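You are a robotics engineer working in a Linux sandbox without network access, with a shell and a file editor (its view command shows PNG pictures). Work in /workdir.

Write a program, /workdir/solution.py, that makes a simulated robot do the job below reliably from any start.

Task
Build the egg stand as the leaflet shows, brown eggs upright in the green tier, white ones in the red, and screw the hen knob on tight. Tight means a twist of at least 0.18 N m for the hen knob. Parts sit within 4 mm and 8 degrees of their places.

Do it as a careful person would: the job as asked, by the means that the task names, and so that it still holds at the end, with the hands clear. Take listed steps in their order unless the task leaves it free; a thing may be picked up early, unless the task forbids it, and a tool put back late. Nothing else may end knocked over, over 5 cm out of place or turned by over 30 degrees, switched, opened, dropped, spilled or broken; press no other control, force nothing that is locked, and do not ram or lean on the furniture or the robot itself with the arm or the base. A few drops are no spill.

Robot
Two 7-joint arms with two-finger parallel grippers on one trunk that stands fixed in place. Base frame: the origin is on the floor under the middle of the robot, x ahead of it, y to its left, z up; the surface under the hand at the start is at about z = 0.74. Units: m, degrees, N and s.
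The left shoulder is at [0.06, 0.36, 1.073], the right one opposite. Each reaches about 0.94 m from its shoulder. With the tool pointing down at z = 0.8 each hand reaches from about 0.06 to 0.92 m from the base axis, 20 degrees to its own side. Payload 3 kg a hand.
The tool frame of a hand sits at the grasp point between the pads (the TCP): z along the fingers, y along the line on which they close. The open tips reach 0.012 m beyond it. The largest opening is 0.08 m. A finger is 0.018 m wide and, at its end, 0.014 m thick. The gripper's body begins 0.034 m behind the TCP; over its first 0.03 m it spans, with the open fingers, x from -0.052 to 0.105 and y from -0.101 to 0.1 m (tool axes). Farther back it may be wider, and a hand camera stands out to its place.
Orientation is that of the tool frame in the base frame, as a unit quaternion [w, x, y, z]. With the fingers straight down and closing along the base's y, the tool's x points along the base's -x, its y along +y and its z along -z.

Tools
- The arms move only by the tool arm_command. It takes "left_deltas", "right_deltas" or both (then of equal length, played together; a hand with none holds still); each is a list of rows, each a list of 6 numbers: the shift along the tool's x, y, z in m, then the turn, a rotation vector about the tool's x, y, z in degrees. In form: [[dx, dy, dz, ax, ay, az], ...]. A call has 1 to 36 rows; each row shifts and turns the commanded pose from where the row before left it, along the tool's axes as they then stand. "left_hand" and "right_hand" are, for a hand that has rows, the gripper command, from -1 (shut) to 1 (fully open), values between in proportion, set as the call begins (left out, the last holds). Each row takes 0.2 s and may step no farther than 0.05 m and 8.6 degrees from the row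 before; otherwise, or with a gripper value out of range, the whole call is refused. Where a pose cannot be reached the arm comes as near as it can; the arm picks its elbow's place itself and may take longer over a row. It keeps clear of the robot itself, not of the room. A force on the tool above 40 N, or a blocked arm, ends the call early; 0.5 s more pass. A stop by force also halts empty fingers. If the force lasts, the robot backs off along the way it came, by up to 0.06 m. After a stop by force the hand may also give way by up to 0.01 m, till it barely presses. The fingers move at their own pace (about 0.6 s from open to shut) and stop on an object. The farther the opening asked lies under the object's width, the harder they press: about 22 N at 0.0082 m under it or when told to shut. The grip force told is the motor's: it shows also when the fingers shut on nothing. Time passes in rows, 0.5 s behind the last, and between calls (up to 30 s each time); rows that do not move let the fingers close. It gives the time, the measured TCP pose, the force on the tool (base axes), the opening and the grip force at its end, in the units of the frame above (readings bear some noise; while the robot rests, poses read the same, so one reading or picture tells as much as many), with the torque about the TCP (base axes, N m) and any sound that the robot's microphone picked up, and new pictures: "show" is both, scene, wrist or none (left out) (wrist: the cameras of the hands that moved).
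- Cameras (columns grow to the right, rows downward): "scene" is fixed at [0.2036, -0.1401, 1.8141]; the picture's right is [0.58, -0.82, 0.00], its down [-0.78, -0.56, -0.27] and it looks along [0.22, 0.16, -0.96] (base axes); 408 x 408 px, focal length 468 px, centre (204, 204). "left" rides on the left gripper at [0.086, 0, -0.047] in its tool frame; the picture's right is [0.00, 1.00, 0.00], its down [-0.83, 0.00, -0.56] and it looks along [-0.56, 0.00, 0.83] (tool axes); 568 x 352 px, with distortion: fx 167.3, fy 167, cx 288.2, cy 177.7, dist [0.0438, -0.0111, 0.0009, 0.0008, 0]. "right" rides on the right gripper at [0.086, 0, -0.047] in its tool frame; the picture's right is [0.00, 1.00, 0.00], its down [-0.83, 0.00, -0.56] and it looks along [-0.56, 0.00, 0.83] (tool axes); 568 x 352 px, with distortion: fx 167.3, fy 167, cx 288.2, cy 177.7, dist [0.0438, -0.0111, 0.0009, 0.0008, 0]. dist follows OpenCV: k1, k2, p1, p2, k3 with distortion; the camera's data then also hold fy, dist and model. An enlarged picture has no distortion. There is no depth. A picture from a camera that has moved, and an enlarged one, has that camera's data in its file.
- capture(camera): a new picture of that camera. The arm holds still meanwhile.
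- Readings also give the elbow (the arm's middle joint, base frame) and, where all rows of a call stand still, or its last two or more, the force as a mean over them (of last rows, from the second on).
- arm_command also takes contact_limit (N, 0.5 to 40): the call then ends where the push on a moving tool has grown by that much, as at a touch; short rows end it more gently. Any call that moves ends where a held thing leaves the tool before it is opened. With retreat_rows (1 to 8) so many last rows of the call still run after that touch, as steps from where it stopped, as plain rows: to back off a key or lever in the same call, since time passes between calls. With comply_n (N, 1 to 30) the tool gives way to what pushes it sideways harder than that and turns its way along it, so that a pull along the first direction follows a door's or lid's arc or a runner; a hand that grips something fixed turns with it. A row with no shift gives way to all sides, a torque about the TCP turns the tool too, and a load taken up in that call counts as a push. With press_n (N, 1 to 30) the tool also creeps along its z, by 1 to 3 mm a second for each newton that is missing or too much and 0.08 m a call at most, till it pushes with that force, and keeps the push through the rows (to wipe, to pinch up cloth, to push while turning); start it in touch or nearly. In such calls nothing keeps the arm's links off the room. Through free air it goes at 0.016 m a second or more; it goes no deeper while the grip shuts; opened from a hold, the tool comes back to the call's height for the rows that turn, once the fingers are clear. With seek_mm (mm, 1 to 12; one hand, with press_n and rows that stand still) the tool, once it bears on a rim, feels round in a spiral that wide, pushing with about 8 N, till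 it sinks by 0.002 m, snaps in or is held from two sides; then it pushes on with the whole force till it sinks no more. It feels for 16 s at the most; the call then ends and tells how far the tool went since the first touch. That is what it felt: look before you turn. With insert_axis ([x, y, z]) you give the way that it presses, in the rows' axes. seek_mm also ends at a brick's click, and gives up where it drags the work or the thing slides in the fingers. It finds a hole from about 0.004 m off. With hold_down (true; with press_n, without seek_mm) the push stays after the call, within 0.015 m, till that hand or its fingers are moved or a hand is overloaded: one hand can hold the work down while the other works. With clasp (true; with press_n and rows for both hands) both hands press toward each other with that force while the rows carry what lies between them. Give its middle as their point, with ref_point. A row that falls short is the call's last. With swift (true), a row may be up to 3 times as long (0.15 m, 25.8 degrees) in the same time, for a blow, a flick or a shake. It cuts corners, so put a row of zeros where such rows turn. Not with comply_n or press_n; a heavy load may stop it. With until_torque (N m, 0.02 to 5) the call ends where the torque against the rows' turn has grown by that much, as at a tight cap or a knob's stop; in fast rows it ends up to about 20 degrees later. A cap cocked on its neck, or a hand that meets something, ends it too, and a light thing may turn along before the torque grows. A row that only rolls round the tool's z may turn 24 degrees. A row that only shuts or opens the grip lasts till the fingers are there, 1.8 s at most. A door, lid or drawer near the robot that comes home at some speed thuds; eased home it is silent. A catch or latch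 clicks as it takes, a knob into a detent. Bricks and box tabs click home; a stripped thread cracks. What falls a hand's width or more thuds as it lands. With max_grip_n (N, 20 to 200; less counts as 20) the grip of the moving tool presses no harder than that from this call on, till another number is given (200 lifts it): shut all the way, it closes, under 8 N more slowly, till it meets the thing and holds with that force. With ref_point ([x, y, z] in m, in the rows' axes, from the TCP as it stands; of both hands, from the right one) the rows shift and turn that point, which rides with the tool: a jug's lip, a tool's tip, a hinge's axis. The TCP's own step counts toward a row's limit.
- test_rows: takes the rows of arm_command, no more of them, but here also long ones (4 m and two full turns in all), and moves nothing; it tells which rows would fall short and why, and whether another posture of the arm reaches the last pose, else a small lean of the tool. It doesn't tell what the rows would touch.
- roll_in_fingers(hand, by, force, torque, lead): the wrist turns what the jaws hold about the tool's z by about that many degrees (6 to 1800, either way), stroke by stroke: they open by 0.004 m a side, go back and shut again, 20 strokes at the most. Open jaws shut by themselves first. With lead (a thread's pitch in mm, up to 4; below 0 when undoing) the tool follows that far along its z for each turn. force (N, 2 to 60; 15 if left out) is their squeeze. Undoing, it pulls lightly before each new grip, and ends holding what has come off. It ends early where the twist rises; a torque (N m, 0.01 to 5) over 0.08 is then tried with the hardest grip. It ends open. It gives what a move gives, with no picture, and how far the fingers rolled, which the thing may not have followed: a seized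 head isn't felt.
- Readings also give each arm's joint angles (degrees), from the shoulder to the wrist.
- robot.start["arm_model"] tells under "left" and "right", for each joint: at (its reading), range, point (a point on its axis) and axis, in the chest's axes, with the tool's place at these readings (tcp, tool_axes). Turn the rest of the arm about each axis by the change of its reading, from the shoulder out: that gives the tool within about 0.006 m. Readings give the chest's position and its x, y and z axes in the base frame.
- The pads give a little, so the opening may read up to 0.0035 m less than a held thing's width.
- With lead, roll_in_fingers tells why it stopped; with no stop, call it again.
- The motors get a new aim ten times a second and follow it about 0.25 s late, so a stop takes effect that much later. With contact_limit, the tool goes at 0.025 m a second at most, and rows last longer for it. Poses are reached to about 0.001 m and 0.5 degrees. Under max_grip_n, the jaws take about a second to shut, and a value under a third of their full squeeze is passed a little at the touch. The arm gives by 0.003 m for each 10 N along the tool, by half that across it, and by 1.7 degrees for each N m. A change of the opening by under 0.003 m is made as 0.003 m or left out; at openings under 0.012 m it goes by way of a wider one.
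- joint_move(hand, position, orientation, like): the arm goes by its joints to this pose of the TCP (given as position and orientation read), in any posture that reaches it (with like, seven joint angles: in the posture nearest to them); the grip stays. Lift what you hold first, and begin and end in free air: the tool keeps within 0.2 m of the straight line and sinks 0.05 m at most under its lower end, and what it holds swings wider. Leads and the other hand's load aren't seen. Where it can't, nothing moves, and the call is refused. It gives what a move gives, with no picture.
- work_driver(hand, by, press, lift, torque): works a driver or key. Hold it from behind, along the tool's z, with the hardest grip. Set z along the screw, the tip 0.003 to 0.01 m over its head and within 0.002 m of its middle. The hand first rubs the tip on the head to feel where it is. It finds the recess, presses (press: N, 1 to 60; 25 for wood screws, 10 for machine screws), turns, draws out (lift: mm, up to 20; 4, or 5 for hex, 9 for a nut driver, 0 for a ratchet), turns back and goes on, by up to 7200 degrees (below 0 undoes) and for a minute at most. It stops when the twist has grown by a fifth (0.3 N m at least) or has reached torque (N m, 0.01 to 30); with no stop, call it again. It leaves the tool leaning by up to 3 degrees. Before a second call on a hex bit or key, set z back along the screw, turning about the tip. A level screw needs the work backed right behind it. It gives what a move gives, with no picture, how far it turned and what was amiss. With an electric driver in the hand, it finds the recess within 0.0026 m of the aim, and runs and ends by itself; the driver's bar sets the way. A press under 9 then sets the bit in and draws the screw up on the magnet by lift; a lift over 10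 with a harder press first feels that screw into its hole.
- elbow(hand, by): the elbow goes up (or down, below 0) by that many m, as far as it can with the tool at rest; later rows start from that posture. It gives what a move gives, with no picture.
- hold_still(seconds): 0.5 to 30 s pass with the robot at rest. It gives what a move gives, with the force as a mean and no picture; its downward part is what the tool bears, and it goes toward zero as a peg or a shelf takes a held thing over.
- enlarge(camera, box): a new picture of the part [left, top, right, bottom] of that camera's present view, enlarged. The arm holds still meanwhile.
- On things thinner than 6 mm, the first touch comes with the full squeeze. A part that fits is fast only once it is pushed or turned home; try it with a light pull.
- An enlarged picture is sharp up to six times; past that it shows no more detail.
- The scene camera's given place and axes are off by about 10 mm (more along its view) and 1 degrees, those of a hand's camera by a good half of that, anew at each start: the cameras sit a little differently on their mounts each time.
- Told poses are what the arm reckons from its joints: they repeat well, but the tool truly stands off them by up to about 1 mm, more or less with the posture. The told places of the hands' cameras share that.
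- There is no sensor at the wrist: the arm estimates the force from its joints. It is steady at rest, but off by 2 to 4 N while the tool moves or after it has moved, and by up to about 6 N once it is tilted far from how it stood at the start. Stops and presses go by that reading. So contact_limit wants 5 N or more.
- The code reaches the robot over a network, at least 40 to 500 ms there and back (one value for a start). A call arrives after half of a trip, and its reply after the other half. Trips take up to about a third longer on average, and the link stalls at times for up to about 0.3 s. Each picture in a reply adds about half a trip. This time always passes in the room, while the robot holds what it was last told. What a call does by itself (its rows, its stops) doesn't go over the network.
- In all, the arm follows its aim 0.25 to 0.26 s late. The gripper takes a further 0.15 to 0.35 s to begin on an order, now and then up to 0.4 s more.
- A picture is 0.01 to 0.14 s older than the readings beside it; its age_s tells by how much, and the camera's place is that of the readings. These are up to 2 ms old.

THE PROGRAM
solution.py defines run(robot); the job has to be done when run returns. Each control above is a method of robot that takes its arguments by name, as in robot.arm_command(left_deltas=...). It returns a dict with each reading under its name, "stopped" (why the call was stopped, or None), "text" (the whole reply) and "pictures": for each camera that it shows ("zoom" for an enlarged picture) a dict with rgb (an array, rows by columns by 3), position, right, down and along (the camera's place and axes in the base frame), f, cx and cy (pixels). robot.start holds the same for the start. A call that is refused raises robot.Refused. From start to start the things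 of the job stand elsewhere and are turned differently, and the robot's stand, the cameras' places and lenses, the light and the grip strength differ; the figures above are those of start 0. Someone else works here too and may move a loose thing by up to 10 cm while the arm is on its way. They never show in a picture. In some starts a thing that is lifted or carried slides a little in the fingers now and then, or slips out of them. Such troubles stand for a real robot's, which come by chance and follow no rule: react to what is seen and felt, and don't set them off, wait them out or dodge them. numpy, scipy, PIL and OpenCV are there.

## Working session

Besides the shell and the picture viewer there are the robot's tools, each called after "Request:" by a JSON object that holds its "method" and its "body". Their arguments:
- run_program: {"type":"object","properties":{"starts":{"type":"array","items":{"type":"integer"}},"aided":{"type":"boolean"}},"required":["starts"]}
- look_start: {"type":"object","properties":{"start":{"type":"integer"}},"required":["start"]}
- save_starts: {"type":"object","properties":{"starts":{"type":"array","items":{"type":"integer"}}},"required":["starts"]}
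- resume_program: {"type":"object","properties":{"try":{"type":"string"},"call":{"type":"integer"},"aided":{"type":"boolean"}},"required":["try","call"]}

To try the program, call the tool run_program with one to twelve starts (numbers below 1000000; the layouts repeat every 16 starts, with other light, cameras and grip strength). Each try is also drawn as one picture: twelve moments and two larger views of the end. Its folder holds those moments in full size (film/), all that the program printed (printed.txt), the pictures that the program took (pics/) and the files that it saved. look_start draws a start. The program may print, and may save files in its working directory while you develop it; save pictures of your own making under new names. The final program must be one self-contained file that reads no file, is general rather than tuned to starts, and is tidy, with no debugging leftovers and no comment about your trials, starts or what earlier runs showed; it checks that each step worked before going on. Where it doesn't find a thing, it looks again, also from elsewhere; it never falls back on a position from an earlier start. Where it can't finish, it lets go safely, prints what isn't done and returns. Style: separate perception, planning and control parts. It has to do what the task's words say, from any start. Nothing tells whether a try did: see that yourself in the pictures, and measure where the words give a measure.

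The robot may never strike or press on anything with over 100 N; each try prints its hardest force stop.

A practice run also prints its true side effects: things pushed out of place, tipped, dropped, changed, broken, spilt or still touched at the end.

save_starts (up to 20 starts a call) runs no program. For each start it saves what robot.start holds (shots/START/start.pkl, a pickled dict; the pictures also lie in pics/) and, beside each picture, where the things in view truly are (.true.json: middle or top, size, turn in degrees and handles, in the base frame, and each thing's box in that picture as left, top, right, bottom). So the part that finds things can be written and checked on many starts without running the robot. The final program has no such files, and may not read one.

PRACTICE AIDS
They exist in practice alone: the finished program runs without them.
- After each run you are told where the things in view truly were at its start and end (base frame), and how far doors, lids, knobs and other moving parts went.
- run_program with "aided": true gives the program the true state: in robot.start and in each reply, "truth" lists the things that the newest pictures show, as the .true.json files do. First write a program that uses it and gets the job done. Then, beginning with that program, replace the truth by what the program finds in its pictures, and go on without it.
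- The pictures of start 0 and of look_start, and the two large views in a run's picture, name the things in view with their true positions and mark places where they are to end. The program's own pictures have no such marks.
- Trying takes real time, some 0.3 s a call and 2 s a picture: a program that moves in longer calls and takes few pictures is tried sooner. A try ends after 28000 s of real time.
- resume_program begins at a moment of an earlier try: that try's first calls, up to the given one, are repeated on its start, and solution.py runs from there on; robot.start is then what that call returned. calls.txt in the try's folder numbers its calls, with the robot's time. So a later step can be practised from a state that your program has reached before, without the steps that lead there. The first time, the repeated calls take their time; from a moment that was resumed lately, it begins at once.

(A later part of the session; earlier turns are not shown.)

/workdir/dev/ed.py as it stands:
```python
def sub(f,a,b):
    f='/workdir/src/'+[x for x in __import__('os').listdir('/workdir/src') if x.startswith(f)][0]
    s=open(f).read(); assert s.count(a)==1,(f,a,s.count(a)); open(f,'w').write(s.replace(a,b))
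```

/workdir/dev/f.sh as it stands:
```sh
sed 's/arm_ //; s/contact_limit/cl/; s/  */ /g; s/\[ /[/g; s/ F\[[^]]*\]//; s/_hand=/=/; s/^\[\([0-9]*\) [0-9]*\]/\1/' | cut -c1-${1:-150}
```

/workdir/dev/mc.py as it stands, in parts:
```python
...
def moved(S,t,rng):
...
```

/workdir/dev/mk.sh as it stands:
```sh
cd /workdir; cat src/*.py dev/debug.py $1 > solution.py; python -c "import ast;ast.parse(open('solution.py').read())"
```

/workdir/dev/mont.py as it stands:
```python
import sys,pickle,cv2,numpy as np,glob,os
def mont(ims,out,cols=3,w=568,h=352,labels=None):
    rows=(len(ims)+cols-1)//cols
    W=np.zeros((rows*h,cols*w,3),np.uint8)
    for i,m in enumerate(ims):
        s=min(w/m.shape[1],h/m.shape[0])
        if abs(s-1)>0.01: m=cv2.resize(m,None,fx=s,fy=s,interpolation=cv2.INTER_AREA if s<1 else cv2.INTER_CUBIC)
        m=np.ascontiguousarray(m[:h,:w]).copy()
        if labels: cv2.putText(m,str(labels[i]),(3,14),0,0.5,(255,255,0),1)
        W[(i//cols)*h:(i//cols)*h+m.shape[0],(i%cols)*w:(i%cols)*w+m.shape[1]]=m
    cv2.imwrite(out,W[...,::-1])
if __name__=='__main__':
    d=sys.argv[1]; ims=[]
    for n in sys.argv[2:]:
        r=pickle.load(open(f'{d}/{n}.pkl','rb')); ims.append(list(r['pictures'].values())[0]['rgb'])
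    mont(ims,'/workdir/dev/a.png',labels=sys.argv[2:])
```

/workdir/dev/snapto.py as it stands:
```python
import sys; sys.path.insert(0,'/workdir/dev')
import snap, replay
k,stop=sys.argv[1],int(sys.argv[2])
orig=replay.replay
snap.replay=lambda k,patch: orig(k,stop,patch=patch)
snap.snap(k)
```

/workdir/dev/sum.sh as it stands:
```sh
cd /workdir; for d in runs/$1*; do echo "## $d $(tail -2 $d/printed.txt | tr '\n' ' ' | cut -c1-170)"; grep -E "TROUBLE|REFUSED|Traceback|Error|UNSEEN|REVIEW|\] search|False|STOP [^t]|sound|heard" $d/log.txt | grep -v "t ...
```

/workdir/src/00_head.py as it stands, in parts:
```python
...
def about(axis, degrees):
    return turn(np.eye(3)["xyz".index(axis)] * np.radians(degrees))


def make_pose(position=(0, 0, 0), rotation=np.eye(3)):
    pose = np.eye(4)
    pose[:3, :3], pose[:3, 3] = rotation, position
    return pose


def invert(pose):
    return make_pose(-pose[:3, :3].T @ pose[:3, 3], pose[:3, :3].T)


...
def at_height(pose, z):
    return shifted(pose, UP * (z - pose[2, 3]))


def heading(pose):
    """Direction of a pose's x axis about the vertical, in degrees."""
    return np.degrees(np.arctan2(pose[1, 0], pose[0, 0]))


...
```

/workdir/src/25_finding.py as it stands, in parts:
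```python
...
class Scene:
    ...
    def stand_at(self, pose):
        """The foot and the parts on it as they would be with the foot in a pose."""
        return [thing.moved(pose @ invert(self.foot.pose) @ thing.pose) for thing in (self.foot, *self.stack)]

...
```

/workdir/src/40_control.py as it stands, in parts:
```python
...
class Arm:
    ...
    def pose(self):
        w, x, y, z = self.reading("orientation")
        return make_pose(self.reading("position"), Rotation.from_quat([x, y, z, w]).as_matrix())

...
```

Request:
{"method": "run_program", "body": {"starts": [64,67,69,70], "aided": true}}

```text
start 64: the program crashed; ended at 702 s after 325 calls; force stops 0; side effects: tree white egg1 is still touched; picture: runs/022_start64/film.png
truly, at the start (base frame, m): egg stand foot middle [0.561, 0.136, 0.827], turned -111.0 degrees; short collar middle [0.35, 0.291, 0.758], turned 30.0 degrees; large egg tier middle [0.54, 0.4, 0.761], turned -45.0 degrees; breakfast egg middle [0.432, 0.13, 0.777], turned -3.0 degrees; breakfast egg middle [0.344, -0.182, 0.777], turned 35.0 degrees; breakfast egg middle [0.505, -0.115, 0.781], turned -90.0 degrees; breakfast egg middle [0.674, -0.102, 0.768], turned 100.0 degrees; long collar middle [0.53, 0.26, 0.769], turned -90.0 degrees; small egg tier middle [0.385, 0.4, 0.761], turned -90.0 degrees; breakfast egg middle [0.365, -0.115, 0.781], turned -90.0 degrees; breakfast egg middle [0.435, -0.078, 0.781], turned -90.0 degrees; breakfast egg middle [0.622, 0.0, 0.777], turned 116.0 degrees; breakfast egg middle [0.575, -0.153, 0.781], turned -90.0 degrees; short collar middle [0.311, 0.02, 0.758], turned 175.0 degrees; hen knob middle [0.393, 0.022, 0.762], turned 180.0 degrees; egg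 stand leaflet middle [0.801, 0.197, 0.873], turned -92.0 degrees
truly, at the end (base frame, m): egg stand foot middle [0.561, 0.136, 0.827], turned -111.0 degrees; short collar middle [0.561, 0.136, 0.776], turned 8.0 degrees; large egg tier middle [0.561, 0.136, 0.797], turned -112.0 degrees; breakfast egg middle [0.621, 0.113, 0.809], turned -55.0 degrees; breakfast egg middle [0.538, 0.077, 0.809], turned 59.0 degrees; breakfast egg middle [0.502, 0.16, 0.809], turned -61.0 degrees; breakfast egg middle [0.585, 0.196, 0.809], turned 125.0 degrees; long collar middle [0.561, 0.136, 0.829], turned -96.0 degrees; small egg tier middle [0.561, 0.136, 0.861], turned 159.0 degrees; breakfast egg middle [0.365, -0.115, 0.781], turned -90.0 degrees; breakfast egg middle [0.512, 0.114, 0.913], turned -114.0 degrees; breakfast egg middle [0.611, 0.158, 0.871], turned 53.0 degrees; breakfast egg middle [0.575, -0.153, 0.781], turned -90.0 degrees; short collar middle [0.311, 0.02, 0.758], turned 175.0 degrees; hen knob middle [0.393, 0.022, 0.762], turned 180.0 degrees; egg stand parts board middle [0.47, 0.16, 0.751], turned -90.0 degrees
calls 325 clock 702 real 812 cpu 156
Traceback (most recent call last):
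  File "solution.py", line 2141, in run
    _run(Recorder(robot))
    ~~~~^^^^^^^^^^^^^^^^^
  File "solution.py", line 2051, in run
    job.build()
    ~~~~~~~~~^^
  File "solution.py", line 2021, in build
    self.advance(seat)
    ~~~~~~~~~~~~^^^^^^
  File "solution.py", line 2110, in g
    r = f(self, *a, **k)
  File "solution.py", line 1928, in advance
    self.put(plan)
    ~~~~~~~~^^^^^^
  File "solution.py", line 1881, in put
    tool = self.line_up(plan)
  File "solution.py", line 1859, in line_up
    if not scene.follow_stand([view], held):
           ~~~~~~~~~~~~~~~~~~^^^^^^^^^^^^^^
  File "solution.py", line 2112, in g
    if after: after(self, r, *a, **k)
              ~~~~~^^^^^^^^^^^^^^^^^^
  File "solution.py", line 2124, in <lambda>
    _wrap(Scene, "follow_stand", None, lambda s, r, *a, **k: log("stand", r, _vs(s.foot).split(" t0.0")[1], *[f"| tier t{tilt(t.pose):.1f} tw{heading(invert(s.foot.pose) @ t.pose):.1f}" for t in s.stack if t.shape in TIERS]))
                                                                             ~~~~~~~~~~~~~~~~~~~~~~~~~~^^^
IndexError: list index out of range

start 67: the program crashed; ended at 729 s after 339 calls; force stops 0; side effects: none; picture: runs/022_start67/film.png
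truly, at the start (base frame, m): egg stand foot middle [0.651, 0.182, 0.827], turned -5.0 degrees; short collar middle [0.448, 0.171, 0.755], turned 121.0 degrees; large egg tier middle [0.689, 0.505, 0.761], turned -45.0 degrees; breakfast egg middle [0.511, 0.066, 0.781], turned -90.0 degrees; breakfast egg middle [0.475, -0.093, 0.777], turned 164.0 degrees; breakfast egg middle [0.65, -0.01, 0.781], turned -90.0 degrees; breakfast egg middle [0.721, 0.027, 0.781], turned -90.0 degrees; long collar middle [0.803, 0.322, 0.754], turned 87.0 degrees; small egg tier middle [0.534, 0.506, 0.761], turned -90.0 degrees; breakfast egg middle [0.51, -0.009, 0.781], turned -90.0 degrees; breakfast egg middle [0.633, 0.312, 0.777], turned 19.0 degrees; breakfast egg middle [0.765, 0.172, 0.777], turned 99.0 degrees; breakfast egg middle [0.8, -0.043, 0.768], turned 176.0 degrees; short collar middle [0.559, 0.283, 0.758], turned -4.0 degrees; hen knob middle [0.522, 0.156, 0.762], turned -165.0 degrees; egg stand parts board middle [0.617, 0.265, 0.751], turned -90.0 degrees
truly, at the end (base frame, m): egg stand foot middle [0.651, 0.182, 0.827], turned -5.0 degrees; short collar middle [0.65, 0.182, 0.776], turned 50.0 degrees; large egg tier middle [0.65, 0.182, 0.797], turned -94.0 degrees; breakfast egg middle [0.587, 0.187, 0.809], turned -32.0 degrees; breakfast egg middle [0.646, 0.118, 0.809], turned -169.0 degrees; breakfast egg middle [0.655, 0.246, 0.808], turned -65.0 degrees; breakfast egg middle [0.714, 0.177, 0.809], turned -19.0 degrees; long collar middle [0.651, 0.182, 0.829], turned 25.0 degrees; small egg tier middle [0.651, 0.182, 0.862], turned 175.0 degrees; breakfast egg middle [0.51, -0.009, 0.781], turned -90.0 degrees; breakfast egg middle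 [0.693, 0.217, 0.871], turned -20.0 degrees; breakfast egg middle [0.717, 0.361, 0.777], turned 129.0 degrees; breakfast egg middle [0.8, -0.043, 0.768], turned 176.0 degrees; short collar middle [0.559, 0.283, 0.758], turned -4.0 degrees; hen knob middle [0.522, 0.156, 0.762], turned -165.0 degrees; egg stand parts board middle [0.617, 0.265, 0.751], turned -90.0 degrees
calls 339 clock 729 real 849 cpu 159
Traceback (most recent call last):
  File "solution.py", line 2141, in run
    _run(Recorder(robot))
    ~~~~^^^^^^^^^^^^^^^^^
  File "solution.py", line 2051, in run
    job.build()
    ~~~~~~~~~^^
  File "solution.py", line 2021, in build
    self.advance(seat)
    ~~~~~~~~~~~~^^^^^^
  File "solution.py", line 2110, in g
    r = f(self, *a, **k)
  File "solution.py", line 1931, in advance
    self.check_stand(seat)
    ~~~~~~~~~~~~~~~~^^^^^^
  File "solution.py", line 1811, in check_stand
    if scene.follow_stand(views):
       ~~~~~~~~~~~~~~~~~~^^^^^^^
  File "solution.py", line 2112, in g
    if after: after(self, r, *a, **k)
              ~~~~~^^^^^^^^^^^^^^^^^^
  File "solution.py", line 2124, in <lambda>
    _wrap(Scene, "follow_stand", None, lambda s, r, *a, **k: log("stand", r, _vs(s.foot).split(" t0.0")[1], *[f"| tier t{tilt(t.pose):.1f} tw{heading(invert(s.foot.pose) @ t.pose):.1f}" for t in s.stack if t.shape in TIERS]))
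                                                                             ~~~~~~~~~~~~~~~~~~~~~~~~~~^^^
IndexError: list index out of range

start 69: the program crashed; ended at 640 s after 321 calls; force stops 0; side effects: tree white egg1 is still touched; picture: runs/022_start69/film.png
truly, at the start (base frame, m): egg stand foot middle [0.591, 0.032, 0.827], turned -30.0 degrees; short collar middle [0.449, 0.003, 0.758], turned -162.0 degrees; large egg tier middle [0.64, 0.35, 0.761], turned -45.0 degrees; breakfast egg middle [0.465, -0.09, 0.781], turned -90.0 degrees; breakfast egg middle [0.535, -0.202, 0.781], turned -90.0 degrees; breakfast egg middle [0.431, -0.254, 0.777], turned -8.0 degrees; breakfast egg middle [0.809, -0.199, 0.759], turned 90.0 degrees; long collar middle [0.697, 0.161, 0.769], turned -20.0 degrees; small egg tier middle [0.485, 0.35, 0.761], turned -90.0 degrees; breakfast egg middle [0.465, -0.165, 0.781], turned -90.0 degrees; breakfast egg middle [0.535, -0.127, 0.781], turned -90.0 degrees; breakfast egg middle [0.719, 0.055, 0.777], turned -31.0 degrees; breakfast egg middle [0.675, -0.202, 0.781], turned -90.0 degrees; short collar middle [0.421, 0.129, 0.758], turned 167.0 degrees; hen knob middle [0.469, 0.1, 0.762], turned 78.0 degrees; egg stand parts board middle [0.57, 0.11, 0.751], turned -90.0 degrees
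truly, at the end (base frame, m): egg stand foot middle [0.591, 0.032, 0.827], turned -30.0 degrees; short collar middle [0.591, 0.033, 0.776], turned -146.0 degrees; large egg tier middle [0.591, 0.032, 0.797], turned -119.0 degrees; breakfast egg middle [0.647, 0.001, 0.809], turned -74.0 degrees; breakfast egg middle [0.535, 0.063, 0.809], turned -72.0 degrees; breakfast egg middle [0.56, -0.024, 0.809], turned 14.0 degrees; breakfast egg middle [0.622, 0.088, 0.809], turned 37.0 degrees; long collar middle [0.59, 0.032, 0.829], turned 0.0 degrees; small egg tier middle [0.591, 0.032, 0.861], turned 152.0 degrees; breakfast egg middle [0.465, -0.165, 0.781], turned -90.0 degrees; breakfast egg middle [0.54, 0.018, 0.913], turned -143.0 degrees; breakfast egg middle [0.643, 0.048, 0.871], turned 76.0 degrees; breakfast egg middle [0.675, -0.202, 0.781], turned -90.0 degrees; short collar middle [0.421, 0.129, 0.758], turned 167.0 degrees; hen knob middle [0.469, 0.1, 0.762], turned 78.0 degrees; egg stand parts board middle [0.57, 0.11, 0.751], turned -90.0 degrees
calls 321 clock 640 real 702 cpu 100
Traceback (most recent call last):
  File "solution.py", line 2141, in run
    _run(Recorder(robot))
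    ~~~~^^^^^^^^^^^^^^^^^
  File "solution.py", line 2051, in run
    job.build()
    ~~~~~~~~~^^
  File "solution.py", line 2021, in build
    self.advance(seat)
    ~~~~~~~~~~~~^^^^^^
  File "solution.py", line 2110, in g
    r = f(self, *a, **k)
  File "solution.py", line 1928, in advance
    self.put(plan)
    ~~~~~~~~^^^^^^
  File "solution.py", line 1881, in put
    tool = self.line_up(plan)
  File "solution.py", line 1859, in line_up
    if not scene.follow_stand([view], held):
           ~~~~~~~~~~~~~~~~~~^^^^^^^^^^^^^^
  File "solution.py", line 2112, in g
    if after: after(self, r, *a, **k)
              ~~~~~^^^^^^^^^^^^^^^^^^
  File "solution.py", line 2124, in <lambda>
    _wrap(Scene, "follow_stand", None, lambda s, r, *a, **k: log("stand", r, _vs(s.foot).split(" t0.0")[1], *[f"| tier t{tilt(t.pose):.1f} tw{heading(invert(s.foot.pose) @ t.pose):.1f}" for t in s.stack if t.shape in TIERS]))
                                                                             ~~~~~~~~~~~~~~~~~~~~~~~~~~^^^
IndexError: list index out of range

start 70: the program crashed; ended at 648 s after 309 calls; force stops 0; side effects: tree white egg2 is still touched; picture: runs/022_start70/film.png
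truly, at the start (base frame, m): egg stand foot middle [0.705, 0.191, 0.827], turned 155.0 degrees; short collar middle [0.468, 0.346, 0.758], turned 77.0 degrees; large egg tier middle [0.708, 0.451, 0.761], turned -97.0 degrees; breakfast egg middle [0.53, 0.136, 0.777], turned -178.0 degrees; breakfast egg middle [0.569, -0.057, 0.781], turned -92.0 degrees; breakfast egg middle [0.64, -0.022, 0.781], turned -92.0 degrees; breakfast egg middle [0.711, 0.013, 0.781], turned -92.0 degrees; long collar middle [0.798, 0.317, 0.754], turned 94.0 degrees; small egg tier middle [0.524, 0.587, 0.761], turned -72.0 degrees; breakfast egg middle [0.492, -0.085, 0.777], turned 32.0 degrees; breakfast egg middle [0.571, 0.018, 0.781], turned -92.0 degrees; breakfast egg middle [0.642, 0.053, 0.781], turned -92.0 degrees; breakfast egg middle [0.791, -0.028, 0.768], turned 30.0 degrees; short collar middle [0.56, 0.314, 0.758], turned -120.0 degrees; hen knob middle [0.52, 0.235, 0.762], turned 137.0 degrees; egg stand parts board middle [0.613, 0.254, 0.751], turned -92.0 degrees
truly, at the end (base frame, m): egg stand foot middle [0.705, 0.191, 0.827], turned 155.0 degrees; short collar middle [0.468, 0.346, 0.758], turned 77.0 degrees; large egg tier middle [0.705, 0.191, 0.797], turned -116.0 degrees; breakfast egg middle [0.648, 0.22, 0.809], turned 81.0 degrees; breakfast egg middle [0.677, 0.134, 0.809], turned -71.0 degrees; breakfast egg middle [0.734, 0.249, 0.809], turned 31.0 degrees; breakfast egg middle [0.763, 0.163, 0.808], turned -116.0 degrees; long collar middle [0.705, 0.192, 0.829], turned -162.0 degrees; small egg tier middle [0.705, 0.191, 0.861], turned -117.0 degrees; breakfast egg middle [0.492, -0.085, 0.777], turned 32.0 degrees; breakfast egg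 middle [0.571, 0.018, 0.781], turned -92.0 degrees; breakfast egg middle [0.757, 0.208, 0.914], turned -146.0 degrees; breakfast egg middle [0.791, -0.028, 0.768], turned 30.0 degrees; short collar middle [0.705, 0.191, 0.776], turned -131.0 degrees; hen knob middle [0.52, 0.235, 0.762], turned 137.0 degrees; egg stand leaflet middle [0.924, 0.231, 0.873], turned -91.0 degrees
calls 309 clock 648 real 753 cpu 145
Traceback (most recent call last):
  File "solution.py", line 2141, in run
    _run(Recorder(robot))
    ~~~~^^^^^^^^^^^^^^^^^
  File "solution.py", line 2051, in run
    job.build()
    ~~~~~~~~~^^
  File "solution.py", line 2021, in build
    self.advance(seat)
    ~~~~~~~~~~~~^^^^^^
  File "solution.py", line 2110, in g
    r = f(self, *a, **k)
  File "solution.py", line 1928, in advance
    self.put(plan)
    ~~~~~~~~^^^^^^
  File "solution.py", line 1881, in put
    tool = self.line_up(plan)
  File "solution.py", line 1859, in line_up
    if not scene.follow_stand([view], held):
           ~~~~~~~~~~~~~~~~~~^^^^^^^^^^^^^^
  File "solution.py", line 2112, in g
    if after: after(self, r, *a, **k)
              ~~~~~^^^^^^^^^^^^^^^^^^
  File "solution.py", line 2124, in <lambda>
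    _wrap(Scene, "follow_stand", None, lambda s, r, *a, **k: log("stand", r, _vs(s.foot).split(" t0.0")[1], *[f"| tier t{tilt(t.pose):.1f} tw{heading(invert(s.foot.pose) @ t.pose):.1f}" for t in s.stack if t.shape in TIERS]))
                                                                             ~~~~~~~~~~~~~~~~~~~~~~~~~~^^^
IndexError: list index out of range
```

```bash
cd /workdir; python - <<'EOF'
import sys,re; sys.path.insert(0,'dev')
from ed import sub
sub('25','''        for thing, moved in zip((self.foot, *self.stack), self.stand_at(at_height(pose, self.foot.pose[2, 3]))):
            thing.pose = moved.pose
''','''        pose = at_height(make_pose(pose[:3, 3], about("z", heading(pose))), self.foot.pose[2, 3])
        for thing in self.stack:
            thing.pose = pose @ invert(self.foot.pose) @ thing.pose
        self.foot.pose = pose
''')
EOF
sed -i 's/_vs(s.foot).split(" t0.0")\[1\]/_vs(s.foot).split("]", 1)[1][5:]/' dev/debug.py; bash dev/mk.sh; bash dev/sum.sh 022; cat dev/mc1.txt | cut -c1-200
```

```text
## runs/022_start64                                                                              ~~~~~~~~~~~~~~~~~~~~~~~~~~^^^ IndexError: list index out of range 
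34 search
100 r right=0.12 [560.8 136.7 875.9] w44.9 Tz-0.13 heard: thud
325 Traceback (most recent call last):
IndexError: list index out of range
## runs/022_start67                                                                              ~~~~~~~~~~~~~~~~~~~~~~~~~~^^^ IndexError: list index out of range 
34 search
263 search
339 Traceback (most recent call last):
IndexError: list index out of range
## runs/022_start69                                                                              ~~~~~~~~~~~~~~~~~~~~~~~~~~^^^ IndexError: list index out of range 
35 search
321 Traceback (most recent call last):
IndexError: list index out of range
## runs/022_start70                                                                              ~~~~~~~~~~~~~~~~~~~~~~~~~~^^^ IndexError: list index out of range 
35 search
88 l left=0.12 [705.2 190.7 875.8] w44.7 Tz-0.02 heard: thud
309 Traceback (most recent call last):
IndexError: list index out of range
0 0 19s 27 
1 1 15s 25 
2 2 7s 22 
3 3 40s 26 
4 4 62s 25 [0]sh:hen kno
5 5 47s 25 
6 6 55s 24 
7 7 69s 23 
8 8 13s 27 
9 9 19s 21 
10 10 24s 26 
11 11 34s 23 
12 12 40s 27 
13 13 15s 23 
14 14 9s 25 
15 15 17s 22 
16 0 13s 24 
17 1 13s 22 
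18 2 30s 20 STUCK white egg [0.6  0.11 0.78] t0 post0.088
19 3 38s 26 
20 4 31s 25 
21 5 19s 25 
22 6 33s 26 
23 7 58s 26 STUCK white egg [0.69 0.11 0.78] t0 post0.093
24 8 13s 23 
25 9 15s 27 
26 10 13s 24 
27 11 46s 22 STUCK brown egg [ 0.81 -0.11  0.77] t0 post0.377
28 12 36s 24 
29 13 12s 25 
30 14 14s 26 
31 15 21s 21 STUCK hen knob [0.54 0.2  0.76] t89 post0.100
32 0 15s 28 
33 1 14s 25 
34 2 6s 17 
```

Request:
{"method": "run_program", "body": {"starts": [73,74,75,76], "aided": true}}

```text
start 73: the program ran to its end; ended at 1162 s after 553 calls; force stops 0; side effects: none; picture: runs/023_start73/film.png
truly, at the start (base frame, m): egg stand foot middle [0.464, 0.099, 0.827], turned 173.0 degrees; short collar middle [0.34, 0.168, 0.758], turned 176.0 degrees; large egg tier middle [0.54, 0.4, 0.761], turned -45.0 degrees; breakfast egg middle [0.365, -0.04, 0.781], turned -90.0 degrees; breakfast egg middle [0.35, -0.203, 0.777], turned 66.0 degrees; breakfast egg middle [0.505, -0.115, 0.781], turned -90.0 degrees; breakfast egg middle [0.66, -0.125, 0.768], turned 34.0 degrees; long collar middle [0.582, 0.159, 0.769], turned -119.0 degrees; small egg tier middle [0.385, 0.4, 0.761], turned -90.0 degrees; breakfast egg middle [0.34, 0.112, 0.777], turned -163.0 degrees; breakfast egg middle [0.435, -0.078, 0.781], turned -90.0 degrees; breakfast egg middle [0.586, 0.036, 0.777], turned 24.0 degrees; breakfast egg middle [0.575, -0.153, 0.781], turned -90.0 degrees; short collar middle [0.475, 0.233, 0.758], turned -8.0 degrees; hen knob middle [0.36, 0.038, 0.762], turned -23.0 degrees; egg stand parts board middle [0.47, 0.16, 0.751], turned -90.0 degrees
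truly, at the end (base frame, m): egg stand foot middle [0.464, 0.099, 0.827], turned 173.0 degrees; short collar middle [0.465, 0.099, 0.882], turned -101.0 degrees; large egg tier middle [0.465, 0.099, 0.797], turned -98.0 degrees; breakfast egg middle [0.528, 0.09, 0.809], turned -55.0 degrees; breakfast egg middle [0.455, 0.036, 0.809], turned 106.0 degrees; breakfast egg middle [0.401, 0.109, 0.809], turned -51.0 degrees; breakfast egg middle [0.474, 0.163, 0.808], turned 82.0 degrees; long collar middle [0.465, 0.099, 0.829], turned -67.0 degrees; small egg tier middle [0.465, 0.099, 0.861], turned 173.0 degrees; breakfast egg middle [0.432, 0.142, 0.873], turned -124.0 degrees; breakfast egg middle [0.422, 0.066, 0.873], turned -119.0 degrees; breakfast egg middle [0.507, 0.132, 0.873], turned -77.0 degrees; breakfast egg middle [0.498, 0.057, 0.873], turned -76.0 degrees; short collar middle [0.464, 0.1, 0.776], turned -15.0 degrees; hen knob middle [0.464, 0.099, 0.92], turned -50.0 degrees
The egg stand is built and the hen knob is tight.
calls 553 clock 1162 real 1455 cpu 127

start 74: the program ran to its end; ended at 4749 s after 1419 calls; force stops 0; side effects: none; picture: runs/023_start74/film.png
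truly, at the start (base frame, m): egg stand foot middle [0.587, 0.137, 0.827], turned -108.0 degrees; short collar middle [0.418, 0.197, 0.758], turned -59.0 degrees; large egg tier middle [0.64, 0.45, 0.761], turned -45.0 degrees; breakfast egg middle [0.465, 0.01, 0.781], turned -90.0 degrees; breakfast egg middle [0.434, -0.147, 0.777], turned -80.0 degrees; breakfast egg middle [0.605, -0.065, 0.781], turned -90.0 degrees; breakfast egg middle [0.768, -0.085, 0.768], turned -9.0 degrees; long collar middle [0.721, 0.265, 0.769], turned 45.0 degrees; small egg tier middle [0.485, 0.45, 0.761], turned -90.0 degrees; breakfast egg middle [0.465, -0.065, 0.781], turned -90.0 degrees; breakfast egg middle [0.535, -0.028, 0.781], turned -90.0 degrees; breakfast egg middle [0.605, 0.01, 0.781], turned -90.0 degrees; breakfast egg middle [0.675, -0.103, 0.781], turned -90.0 degrees; short collar middle [0.419, 0.256, 0.758], turned -42.0 degrees; hen knob middle [0.452, 0.082, 0.762], turned -85.0 degrees; egg stand parts board middle [0.57, 0.21, 0.751], turned -90.0 degrees
truly, at the end (base frame, m): egg stand foot middle [0.587, 0.137, 0.827], turned -108.0 degrees; short collar middle [0.587, 0.137, 0.776], turned -76.0 degrees; large egg tier middle [0.587, 0.137, 0.797], turned -108.0 degrees; breakfast egg middle [0.648, 0.117, 0.808], turned -48.0 degrees; breakfast egg middle [0.567, 0.076, 0.809], turned -58.0 degrees; breakfast egg middle [0.526, 0.157, 0.809], turned -63.0 degrees; breakfast egg middle [0.607, 0.198, 0.809], turned 35.0 degrees; long collar middle [0.587, 0.137, 0.829], turned 13.0 degrees; small egg tier middle [0.588, 0.137, 0.861], turned 162.0 degrees; breakfast egg middle [0.636, 0.161, 0.873], turned -123.0 degrees; breakfast egg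 middle [0.612, 0.089, 0.872], turned -93.0 degrees; breakfast egg middle [0.563, 0.185, 0.872], turned -63.0 degrees; breakfast egg middle [0.539, 0.113, 0.872], turned -92.0 degrees; short collar middle [0.587, 0.137, 0.882], turned -74.0 degrees; hen knob middle [0.452, 0.082, 0.762], turned -85.0 degrees
Trying again: no free way for the left hand.
Trying again: no free way for the left hand.
Trying again: no free way for the left hand.
Trying again: no free way for the left hand.
Trying again: no free way for the left hand.
Trying again: no free way for the left hand.
Trying again: no free way for the left hand.
Trying again: no free way for the left hand.
Trying again: no free way for the left hand.
Not done: hen knob, tightening the hen knob
calls 1419 clock 4749 real 5749 cpu 2476

start 75: the program ran to its end; ended at 3574 s after 1153 calls; force stops 0; side effects: none; picture: runs/023_start75/film.png
truly, at the start (base frame, m): egg stand foot middle [0.732, 0.256, 0.827], turned -106.0 degrees; short collar middle [0.516, 0.45, 0.758], turned 94.0 degrees; large egg tier middle [0.69, 0.55, 0.761], turned -45.0 degrees; breakfast egg middle [0.515, 0.11, 0.781], turned -90.0 degrees; breakfast egg middle [0.585, -0.002, 0.781], turned -90.0 degrees; breakfast egg middle [0.517, -0.032, 0.777], turned 34.0 degrees; breakfast egg middle [0.811, 0.033, 0.768], turned -142.0 degrees; long collar middle [0.802, 0.383, 0.754], turned -82.0 degrees; small egg tier middle [0.535, 0.55, 0.761], turned -90.0 degrees; breakfast egg middle [0.515, 0.035, 0.781], turned -90.0 degrees; breakfast egg middle [0.585, 0.073, 0.781], turned -90.0 degrees; breakfast egg middle [0.655, 0.11, 0.781], turned -90.0 degrees; breakfast egg middle [0.725, -0.002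, 0.781], turned -90.0 degrees; short collar middle [0.51, 0.386, 0.758], turned 177.0 degrees; hen knob middle [0.509, 0.224, 0.762], turned 56.0 degrees; egg stand parts board middle [0.62, 0.31, 0.751], turned -90.0 degrees
truly, at the end (base frame, m): egg stand foot middle [0.732, 0.256, 0.827], turned -106.0 degrees; short collar middle [0.732, 0.256, 0.882], turned 136.0 degrees; large egg tier middle [0.732, 0.256, 0.797], turned -16.0 degrees; breakfast egg middle [0.671, 0.274, 0.808], turned 164.0 degrees; breakfast egg middle [0.75, 0.318, 0.808], turned 104.0 degrees; breakfast egg middle [0.714, 0.195, 0.809], turned 45.0 degrees; breakfast egg middle [0.794, 0.238, 0.809], turned 67.0 degrees; long collar middle [0.731, 0.256, 0.829], turned 148.0 degrees; small egg tier middle [0.732, 0.256, 0.861], turned -106.0 degrees; breakfast egg middle [0.685, 0.23, 0.873], turned -23.0 degrees; breakfast egg middle [0.758, 0.208, 0.873], turned -75.0 degrees; breakfast egg middle [0.706, 0.303, 0.873], turned -166.0 degrees; breakfast egg middle [0.779, 0.282, 0.872], turned -31.0 degrees; short collar middle [0.731, 0.256, 0.776], turned 175.0 degrees; hen knob middle [0.733, 0.256, 0.92], turned 164.0 degrees
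Trying again: the fingers met something on their way down.
Trying again: no free way for the left hand.
The egg stand is built and the hen knob is tight.
calls 1153 clock 3574 real 4692 cpu 1842

start 76: the program ran to its end; ended at 1233 s after 561 calls; force stops 0; side effects: none; picture: runs/023_start76/film.png
truly, at the start (base frame, m): egg stand foot middle [0.56, 0.29, 0.827], turned -90.0 degrees; short collar middle [0.354, 0.396, 0.756], turned 77.0 degrees; large egg tier middle [0.59, 0.55, 0.761], turned -45.0 degrees; breakfast egg middle [0.669, 0.266, 0.777], turned 40.0 degrees; breakfast egg middle [0.392, -0.048, 0.777], turned -81.0 degrees; breakfast egg middle [0.555, 0.035, 0.781], turned -90.0 degrees; breakfast egg middle [0.625, 0.072, 0.781], turned -90.0 degrees; long collar middle [0.58, 0.41, 0.769], turned -90.0 degrees; small egg tier middle [0.435, 0.55, 0.761], turned -90.0 degrees; breakfast egg middle [0.415, 0.035, 0.781], turned -90.0 degrees; breakfast egg middle [0.485, 0.072, 0.781], turned -90.0 degrees; breakfast egg middle [0.451, 0.188, 0.777], turned 32.0 degrees; breakfast egg middle [0.717, 0.001, 0.768], turned 97.0 degrees; short collar middle [0.398, 0.457, 0.758], turned 11.0 degrees; hen knob middle [0.667, 0.2, 0.762], turned -169.0 degrees; egg stand parts board middle [0.52, 0.31, 0.751], turned -90.0 degrees
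truly, at the end (base frame, m): egg stand foot middle [0.56, 0.29, 0.827], turned -90.0 degrees; short collar middle [0.56, 0.289, 0.776], turned -46.0 degrees; large egg tier middle [0.56, 0.29, 0.797], turned -91.0 degrees; breakfast egg middle [0.561, 0.354, 0.808], turned 149.0 degrees; breakfast egg middle [0.56, 0.226, 0.809], turned -50.0 degrees; breakfast egg middle [0.496, 0.291, 0.808], turned -61.0 degrees; breakfast egg middle [0.624, 0.29, 0.809], turned -14.0 degrees; long collar middle [0.561, 0.29, 0.829], turned 165.0 degrees; small egg tier middle [0.56, 0.29, 0.861], turned 179.0 degrees; breakfast egg middle [0.523, 0.329, 0.872], turned -46.0 degrees; breakfast egg middle [0.521, 0.253, 0.872], turned -75.0 degrees; breakfast egg middle [0.599, 0.328, 0.872], turned -106.0 degrees; breakfast egg middle [0.598, 0.252, 0.873], turned 109.0 degrees; short collar middle [0.56, 0.29, 0.882], turned -95.0 degrees; hen knob middle [0.56, 0.29, 0.92], turned 163.0 degrees
The egg stand is built and the hen knob is tight.
calls 561 clock 1233 real 1557 cpu 151
```

```bash
cd /workdir; bash dev/sum.sh 023 130 12; tail -14 dev/mc1.txt | cut -c1-200; for s in 73 75 76; do echo "## $s"; grep -A400 "TIGHTEN" runs/023_start$s/log.txt | grep -E "STOP|released|stand|tight|TROUBLE|stroke" | head -60 | cut -c1-135 | sed 's/  the torque.*//; s/arm_ . until_torque=0.25//' | awk '/released/{printf "%s ",$NF; next}/stroke/{$1="";$2="";$3="";printf "%s; ",$0; next}{print}'; done
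```

```text
## runs/023_start73 The egg stand is built and the hen knob is tight. calls 553 clock 1162 real 1455 cpu 127 
35 search
102 r right=0.12 [464.2 100.4 875.5] w45.1 Tz0.02 heard: thud
440 search
483 stroke False [-0.2 -0.6 0.3]
491 stroke False [0.1 -0.2 0.2]
495 stroke False [0.3 -0.2 0.5]
499 stroke False [-1.6 0.7 0.3]
507 stroke False [-0. 0.1 0.1]
511 stroke False [0. -1.7 0.4]
515 stroke False [0.1 -0.1 0.1]
519 stroke False [-0. 0.5 0.4]
523 stroke False [-0.1 0.5 -0.1]
[544 1147] released twist 0.29
## runs/023_start74 Not done: hen knob, tightening the hen knob calls 1419 clock 4749 real 5749 cpu 2476 
35 search
173 r right=0.12 [587. 137.6 877.1] w44.9 Tz-0.10 heard: thud
412 search
507 !!! TROUBLE no free way for the left hand
542 search
641 !!! TROUBLE no free way for the left hand
697 search
798 !!! TROUBLE no free way for the left hand
802 search
900 !!! TROUBLE no free way for the left hand
904 search
1006 !!! TROUBLE no free way for the left hand
## runs/023_start75 The egg stand is built and the hen knob is tight. calls 1153 clock 3574 real 4692 cpu 1842 
34 search
378 !!! TROUBLE the fingers met something on their way down
446 search
548 REVIEW white egg
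556 reviewed False
556 search
612 REVIEW white egg
620 reviewed False
620 search
678 REVIEW white egg
686 reviewed False
686 search
[1144 3558] released twist 0.27
## runs/023_start76 The egg stand is built and the hen knob is tight. calls 561 clock 1233 real 1557 cpu 151 
34 search
422 search
447 search
492 stroke False [0.5 -0.6 0. ]
496 stroke False [-0.2 -0.2 -0.2]
500 stroke False [-0.4 0.2 0.4]
504 stroke False [-0.1 -0.2 0. ]
512 stroke False [-0.1 -0.1 0.1]
516 stroke False [1.6 1. 0.3]
521 stroke False [-0.3 0.2 -0.3]
525 stroke False [-0.1 -0.3 0.3]
529 stroke False [-0. -0.2 0.1]
[554 1221] released twist 0.41
34 2 6s 17 
35 3 38s 27 
36 4 38s 29 
37 5 23s 24 STUCK hen knob [0.5  0.01 0.76] t92 post0.096
38 6 53s 24 
39 7 73s 23 
40 8 13s 21 
41 9 21s 25 
42 10 25s 22 
43 11 47s 22 
44 12 50s 26 
45 13 28s 21 
46 14 8s 19 
47 15 22s 19 STUCK hen knob [0.58 0.2  0.76] t89 post0.106
## 73
[477 963] stand True  s0.00 ERR[ 0.6  0.2 -1. ] tt0 dyaw0.2 | tier t0.6 tw-1.0 | tier t0.6 tw0.2
0.05 0.01    False [-0.2 -0.6 0.3]; [486 992]        [464.2  99.2 926. ] w25.2 F[ 0.6 -0.7  1.7] Tz0.19 STOP
-0.00 0.01    False [ 0.1 -0.2 0.2]; 0.01    False [ 0.3 -0.2 0.5]; -0.03    False [-1.6 0.7 0.3]; [502 1039]        [464.1  98.8 924.1] w25.2 F[-0.1 -2.4  0.5] Tz0.30 STOP
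-0.01 -0.04    False [-0. 0.1 0.1]; 0.05    False [ 0. -1.7 0.4]; -0.03    False [ 0.1 -0.1 0.1]; -0.00    False [-0. 0.5 0.4]; -0.02    False [-0.1 0.5 -0.1]; -0.00    False [-0.1 0. 0. ]; [530 1126]        [464.3  99.  920.5] w25.5 F[ 0.8 -2.2  1.6] Tz0.09 STOP
-0.00 0.09    False [-0.5 -0.1 0.3]; [538 1139]        [464.7  99.  921.3] w25.2 F[ 0.9 -1.   2.1] Tz0.05 STOP
0.23 [542 1144]        [464.7  98.8 921.5] w25.2 F[-0.5 -0.1  1.5] Tz-0.18 STOP
0.29    True [0.3 0.1 0.2]; [552 1157] stand True  s0.00 ERR[ 0.5  0.3 -1. ] tt0 dyaw0.2 | tier t0.6 tw-1.0 | tier t0.2 tw-0.3
[552 1157] tight True
## 75
[1085 3380] stand True  s0.00 ERR[-0.4  0.1  0.2] tt0 dyaw-1.3 | tier t0.3 tw1.4 | tier t0.3 tw1.4
-0.05 0.20    False [ 1.7 -0.5 0.2]; [1094 3410]        [732.  256.1 928.2] w25.4 F[-0.2  0.4  0.7] Tz0.22 STOP
0.01 -0.02    False [-0.2 0.4 0.4]; 0.03    False [ 0.2 -0.1 0.5]; [1106 3446]        [732.  256.  925.9] w25.4 F[-0.6  1.5  0.7] Tz0.23 STOP
0.03 -0.03    False [ 0.2 -0.1 0.2]; 0.02    False [-0.8 1.1 0. ]; -0.03    False [ 0.2 0.1 -0.2]; -0.04    False [ 0.1 -0.1 -0.1]; -0.06    False [0.2 0.4 0.4]; 0.05    False [-0.1 0.2 -0.1]; -0.00    False [ 0.3 -0.3 0. ]; 0.02    False [-0.2 -0.1 0.3]; [1142 3556]        [732.4 256.1 922.3] w24.6 F[-1.4  2.9  0.3] Tz0.06 STOP
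0.27    True [ 0. -0.4 0.2]; [1150 3566] stand True  s0.00 ERR[ 0.2 -0.   0.2] tt0 dyaw-1.3 | tier t0.3 tw1.4 | tier t0.4 tw0.9
[1150 3566] tight True
## 76
[482 1013] stand True  s0.00 ERR[-0.   0.3  1.2] tt0 dyaw0.2 | tier t0.3 tw-0.1 | tier t0.4 tw-0.4
-0.01 [487 1028]        [559.9 290.  929. ] w24.8 F[ 2.9 -0.1  1.1] Tz0.29 STOP
0.01 -0.02    False [ 0.5 -0.6 0. ]; -0.03    False [-0.2 -0.2 -0.2]; -0.01    False [-0.4 0.2 0.4]; -0.03    False [-0.1 -0.2 0. ]; [507 1095]        [560.3 290.6 925.9] w25.2 F[ 2.4 -1.4  0.4] Tz0.12 STOP
-0.00 -0.02    False [-0.1 -0.1 0.1]; -0.02    False [1.6 1. 0.3]; [519 1135]        [560.  290.1 924.3] w25.2 F[ 0.9 -0.2  0.8] Tz0.17 STOP
-0.01    False [-0.3 0.2 -0.3]; -0.03    False [-0.1 -0.3 0.3]; -0.02    False [-0. -0.2 0.1]; [532 1179]        [560.3 290.1 922.8] w25.2 F[1.2 0.4 2.5] Tz0.17 STOP
0.03 -0.02    False [-0.5 -0.5 0.1]; 0.09    False [ 0.1 -0.1 -0.1]; [544 1206]        [559.6 290.1 923.5] w24.8 F[ 0.   0.8 -0.7] Tz-0.19 STOP
0.25 [548 1212]        [559.8 290.1 923.4] w25.2 F[ 1.   1.9 -1.6] Tz-0.11 STOP
0.25 [552 1218]        [559.9 290.1 923.4] w24.8 F[ 0.3 -1.   0.7] Tz-0.22 STOP
0.41    True [-0. -0.2 0. ]; [560 1229] stand True  s0.00 ERR[0.2 1.  1.2] tt0 dyaw0.2 | tier t0.3 tw-0.1 | tier t0.4 tw-0.9
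[560 1229] tight True
```

```bash
cd /workdir; for s in 74 75; do echo "## $s"; grep -E "TROUBLE|REFUSED|decide|anew|ADVANCE|confirm|search|missing" runs/023_start$s/log.txt | awk '/ADVANCE hen/{p=1} p' | cut -c1-190 | head -24; done
```

```text
## 74
[697 2094] === ADVANCE hen knob
[697 2094] search
[798 2499] !!! TROUBLE no free way for the left hand
[802 2516] === ADVANCE hen knob
[802 2516] search
[900 2891] !!! TROUBLE no free way for the left hand
[904 2905] === ADVANCE hen knob
[904 2905] search
[1006 3257] !!! TROUBLE no free way for the left hand
[1010 3272] === ADVANCE hen knob
[1010 3272] search
[1112 3623] !!! TROUBLE no free way for the left hand
[1116 3638] === ADVANCE hen knob
[1116 3638] search
[1214 3974] !!! TROUBLE no free way for the left hand
[1218 3990] === ADVANCE hen knob
[1218 3990] search
[1316 4352] !!! TROUBLE no free way for the left hand
[1320 4370] === ADVANCE hen knob
[1320 4370] search
[1418 4736] !!! TROUBLE no free way for the left hand
## 75
[1030 3280] === ADVANCE hen knob
[1030 3280] decide(1s) aside r c4.7 w40/56 L28>61 hen:w [509.  224.6 763. ] t89 -> [511.4 281.8 749.4]
[1035 3292] anew(1s) aside r c4.7 w40/56 L29>61 hen:w [509.5 223.2 763. ] t90 -> [511.4 281.8 749.4] | hen:w [509 223 763] t89.5 s0.83 ERR[ 0.5 -0.8  1. ] tt89
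[1038 3295] confirm True hen:w [511 223 763] t89.4 s0.83 ERR[ 2.3 -1.4  1. ] tt89
[1049 3316] === ADVANCE hen knob
[1049 3316] search
[1055 3325] missing 0 []
[1055 3325] decide(0s) to_seat l c0.7 w26/42 L0>0 hen:w [512.1 280.9 778.7] t0 -> [731.9 256.3 891.4]
[1060 3335] anew(0s) to_seat l c0.7 w26/42 L0>0 hen:w [511.  281.2 778.7] t0 -> [731.9 256.3 891.4] | hen:w [511 281 779] t0.0 s0.79 ERR[0.  0.2 0.7] tt0
[1063 3339] confirm True hen:w [512 281 779] t0.0 s0.79 ERR[0.6 0.3 0.7] tt0
```

```bash
cd /workdir; grep -E "TROUBLE|REFUSED|decide|anew|ADVANCE|confirm|search|missing|REVIEW" runs/023_start74/log.txt | cut -c1-170 | (head -8; echo ...; grep -A14 -m1 "^\[3[89][0-9] "); echo; grep -E "TROUBLE|REFUSED|decide|anew|ADVANCE|confirm|search|missing|REVIEW|STOP|in hand" runs/023_start75/log.txt | awk -F'[[ ]' '$2>355' | cut -c1-190 | head -50
```

```text
[35 69] === ADVANCE lower short collar
[35 69] search
[152 520] missing 3 ['egg:w 0.60']
[152 520] decide(3s) to_seat r c1.4 w29/45 L0>0 short_collar:b [417.6 196.5 759.8] t0 -> [586.7 136.4 861.8]
[159 545] anew(1s) to_seat r c1.4 w29/45 L0>0 short_collar:b [418.3 196.6 758.7] t0 -> [586.7 136.4 861.8] | short_collar:b [418 197 759] t0.0 s0.74 ERR[ 0.3 -0.4  0.7] t
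[163 556] confirm True short_collar:b [418 197 759] t0.0 s0.74 ERR[ 0.3 -0.1  0.8] tt0
[180 586] === ADVANCE green tier
[180 586] decide(0s) to_seat l c1.3 w28/44 L0>0 green_tier:g [639.9 449.3 761.3] t0 -> [586.8 136.6 855.8]
...

[360 967] === ADVANCE white egg
[360 967] decide(2s) aside l c3.0 w42/58 L38>40 egg:w [584.7  80.  778.9] t78 -> [543.4 332.2 749.4]
[366 976] === ADVANCE white egg
[366 976] decide(1s) aside l c3.1 w42/58 L5>0 egg:w [659.9 113.6 784.1] t85 -> [610.3 514.9 770.6]
[370 991] anew(2s) aside l c3.4 w42/58 L54>34 egg:w [654.3 109.9 782.9] t88 -> [623.4 428.2 749.4] | egg:w [654 110 783] t88.2 s0.58 ERR[-0.7 -0.1  1.9] tt0
[373 1005] confirm True egg:w [655 110 783] t88.2 s0.58 ERR[-0.1  0.2  1.9] tt0
[376 1009]       arm_ l contact_limit=8 [655.7 111.  818.2] w58.1 F[ 0.  -0.8  1.3] Tz0.20 STOP touch
[378 1012]       arm_ l contact_limit=8 [656.3 111.4 817.5] w58.1 F[-1.5  1.6  7. ] Tz0.16 STOP touch
[378 1012] !!! TROUBLE the fingers met something on their way down
[386 1023] === ADVANCE white egg
[386 1023] decide(2s) aside l c3.4 w42/58 L54>34 egg:w [654.9 110.2 782.9] t88 -> [623.4 428.2 749.4]
[390 1031] === ADVANCE white egg
[390 1031] decide(0s) to_seat l c0.3 w42/58 L0>0 egg:w [724.9  -2.1 781.7] t0 -> [779.4 281.6 845.4]
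[394 1047] anew(0s) to_seat l c0.3 w42/58 L1>0 egg:w [725.1  -2.4 781. ] t1 -> [779.4 281.6 845.4] | egg:w [725  -2 781] t0.8 s0.86 ERR[ 0.1 -0.4 -0. ] tt0
[397 1054] confirm True egg:w [725  -3 781] t0.8 s0.86 ERR[ 0.1 -0.5  0.2] tt0
[404 1067] in hand shift[ 0.  -0.1  0.1] turn0.2 egg:w [779 282 914] t0.4 s0.72 ERR[ 0.4  0.2 -0.2] tt1
[418 1085] === ADVANCE white egg
[418 1085] decide(1s) to_seat l c1.4 w42/58 L1>0 egg:w [514.7  35.3 781.4] t1 -> [684.5 230.2 845.4]
[422 1092] anew(1s) to_seat l c1.4 w42/58 L1>0 egg:w [514.9  35.4 781.3] t1 -> [684.5 230.2 845.4] | egg:w [515  35 781] t0.6 s0.88 ERR[-0.1  0.4  0.3] tt0
[425 1104] confirm True egg:w [515  35 781] t0.4 s0.88 ERR[0.1 0.3 0.4] tt0
[432 1118] in hand shift[ 0.2 -0.   0.3] turn0.2 egg:w [684 231 913] t0.4 s0.74 ERR[ 0.1  0.  -0. ] tt0
[446 1137] === ADVANCE white egg
[446 1137] search
[518 1413] missing 0 ['egg:w 0.67']
[518 1413] decide(0s) to_seat l c0.9 w42/58 L0>0 egg:w [654.8 110.2 781. ] t0 -> [705.4 303.5 845.4]
[522 1434] anew(0s) to_seat l c0.9 w42/58 L0>0 egg:w [654.7 110.2 781.2] t0 -> [705.4 303.5 845.4] | egg:w [655 110 781] t0.0 s0.84 ERR[-0.3  0.2  0.2] tt0
[525 1440] confirm True egg:w [655 110 781] t0.0 s0.84 ERR[-0.5  0.1  0.4] tt0
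[532 1455] in hand shift[ 0.4 -0.1 -1.3] turn0.5 egg:w [705 303 915] t0.4 s0.64 ERR[0.1 0.2 0.7] tt3
[542 1471] === ADVANCE white egg
[542 1471] decide(3s) aside l c3.7 w42/58 L49>40 egg:w [581.2  71.7 779.7] t89 -> [623.4 428.2 749.4]
[548 1482] === ADVANCE white egg
[548 1482] REVIEW white egg
[556 1499] search
[608 1720] missing 0 ['egg:w 0.66']
[608 1720] decide(4s) aside l c3.8 w42/58 L51>40 egg:w [581.   71.7 779.2] t91 -> [623.4 428.2 749.4]
[612 1745] === ADVANCE white egg
[612 1745] REVIEW white egg
[620 1764] search
[674 1999] missing 0 ['egg:w 0.65']
[674 1999] decide(3s) aside l c3.8 w42/58 L52>40 egg:w [580.8  71.5 779.2] t92 -> [623.4 428.2 749.4]
[678 2024] === ADVANCE white egg
[678 2024] REVIEW white egg
[686 2044] search
[738 2279] missing 0 ['short_collar:b 0.67', 'egg:w 0.68']
[738 2279] decide(3s) aside l c3.7 w42/58 L50>40 egg:w [580.7  71.6 779.9] t90 -> [623.4 428.2 749.4]
[742 2302] === ADVANCE white egg
[742 2302] REVIEW white egg
[750 2321] search
[804 2567] missing 0 ['egg:w 0.66']
[804 2567] decide(3s) aside l c3.7 w42/58 L50>40 egg:w [580.8  71.7 779.2] t90 -> [623.4 428.2 749.4]
```

```bash
cd /workdir; export OMP_NUM_THREADS=1; (nohup python dev/snapto.py 023_start74 510 > /dev/null 2>&1 &) ; (nohup python dev/snapto.py 023_start75 622 >/dev/null 2>&1 &); cat dev/pic.py; grep -E "^\[(4[01][0-9]|39[0-9]) " runs/023_start74/log.txt | cut -c1-200
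```

```text
import sys,glob,cv2
sys.path.insert(0,'/workdir/dev')
from mont import mont
def picmap(k):
    d=glob.glob(f'/workdir/runs/{k}*')[0]
    ns=[int(l.split()[0]) for l in open(d+'/calls.txt') if l.split()[-1] in('capture','enlarge')]
    ps=sorted((p for p in glob.glob(d+'/pics/*.png') if '/000_' not in p),key=lambda p:int(p.split('/')[-1].split('_')[0]))
    return dict(zip(ns,ps))
if __name__=='__main__':
    ims=[];lab=[]
    for a in sys.argv[1:]:
        if '_' in a: M=picmap(a); continue
        n=max(x for x in M if x<=int(a)); ims.append(cv2.imread(M[n])[...,::-1]); lab.append(n)
    mont(ims,'/workdir/dev/a.png',labels=lab,cols=3 if len(ims)>4 else 2)
[392 1013] anew(0s) to_seat r c0.9 w42/58 L2>0 egg:w [ 674.6 -103.   781.1] t2 -> [537.7 112.  845.8] | egg:w [ 675 -103  781] t1.8 s0.78 ERR[-0.4  0.   0.1] tt0
[395 1024] confirm True egg:w [ 675 -103  781] t1.6 s0.78 ERR[-0.   0.3  0.2] tt0
[396 1026]       arm_ r right_hand=0.45 [ 674.4 -102.5  844. ] w57.4 F[ 2.   2.5 -0.7] Tz-0.02 
[398 1031]       arm_ r contact_limit=8 [ 675.5 -102.8  783.4] w57.4 F[1.5 4.1 0.6] Tz0.03 
[399 1033]       arm_ r right_hand=-1 [ 675.4 -102.6  783. ] w40.0 F[1.5 4.2 0.7] Tz0.02 
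[402 1039] in hand shift[ 0.1 -0.1 -0.1] turn0.2 egg:w [538 113 915] t0.1 s0.76 ERR[0.1 0.5 0.7] tt1
[402 1039] stand True  s0.00 ERR[0.2 0.2 0.6] tt0 dyaw0.5 | tier t0.7 tw-0.9 | tier t2.3 tw-0.6
[404 1043]       arm_ r contact_limit=5 [539.9 113.  874.7] w40.0 F[0.2 2.3 0.7] Tz-0.10 
[405 1045]       arm_ r right_hand=0.45 [540.  113.  873.7] w58.0 F[ 1.5  3.1 -1.3] Tz-0.01 
[408 1049]       arm_ r right_hand=1 [539.9 113.2 959.6] w80.0 F[ 1.7  3.4 -1.3] Tz0.01 
[412 1054] stand True  s0.00 ERR[ 0.  -0.1  0.6] tt0 dyaw0.5 | tier t0.1 tw-0.9 | tier t0.1 tw-0.9
[412 1054] seated? white egg True off[ 0.5 -0.  -0.9] egg:w [636 161 873] t3.4 s0.82 ERR[-0.2 -0.1 -0. ] tt3
[412 1054] seated? white egg True off[ 0.2 -0.  -1. ] egg:w [539 113 873] t1.7 s0.89 ERR[-0.1 -0.2  0.8] tt1
[412 1054] === ADVANCE white egg
[412 1054] search
```

```bash
cd /workdir; python dev/pic.py 023_start75 368 370 373 546 548 612; cp dev/a.png dev/b.png; python dev/pic.py 023_start74 40 42 50 52 60 70
```

```text
(no output)
```

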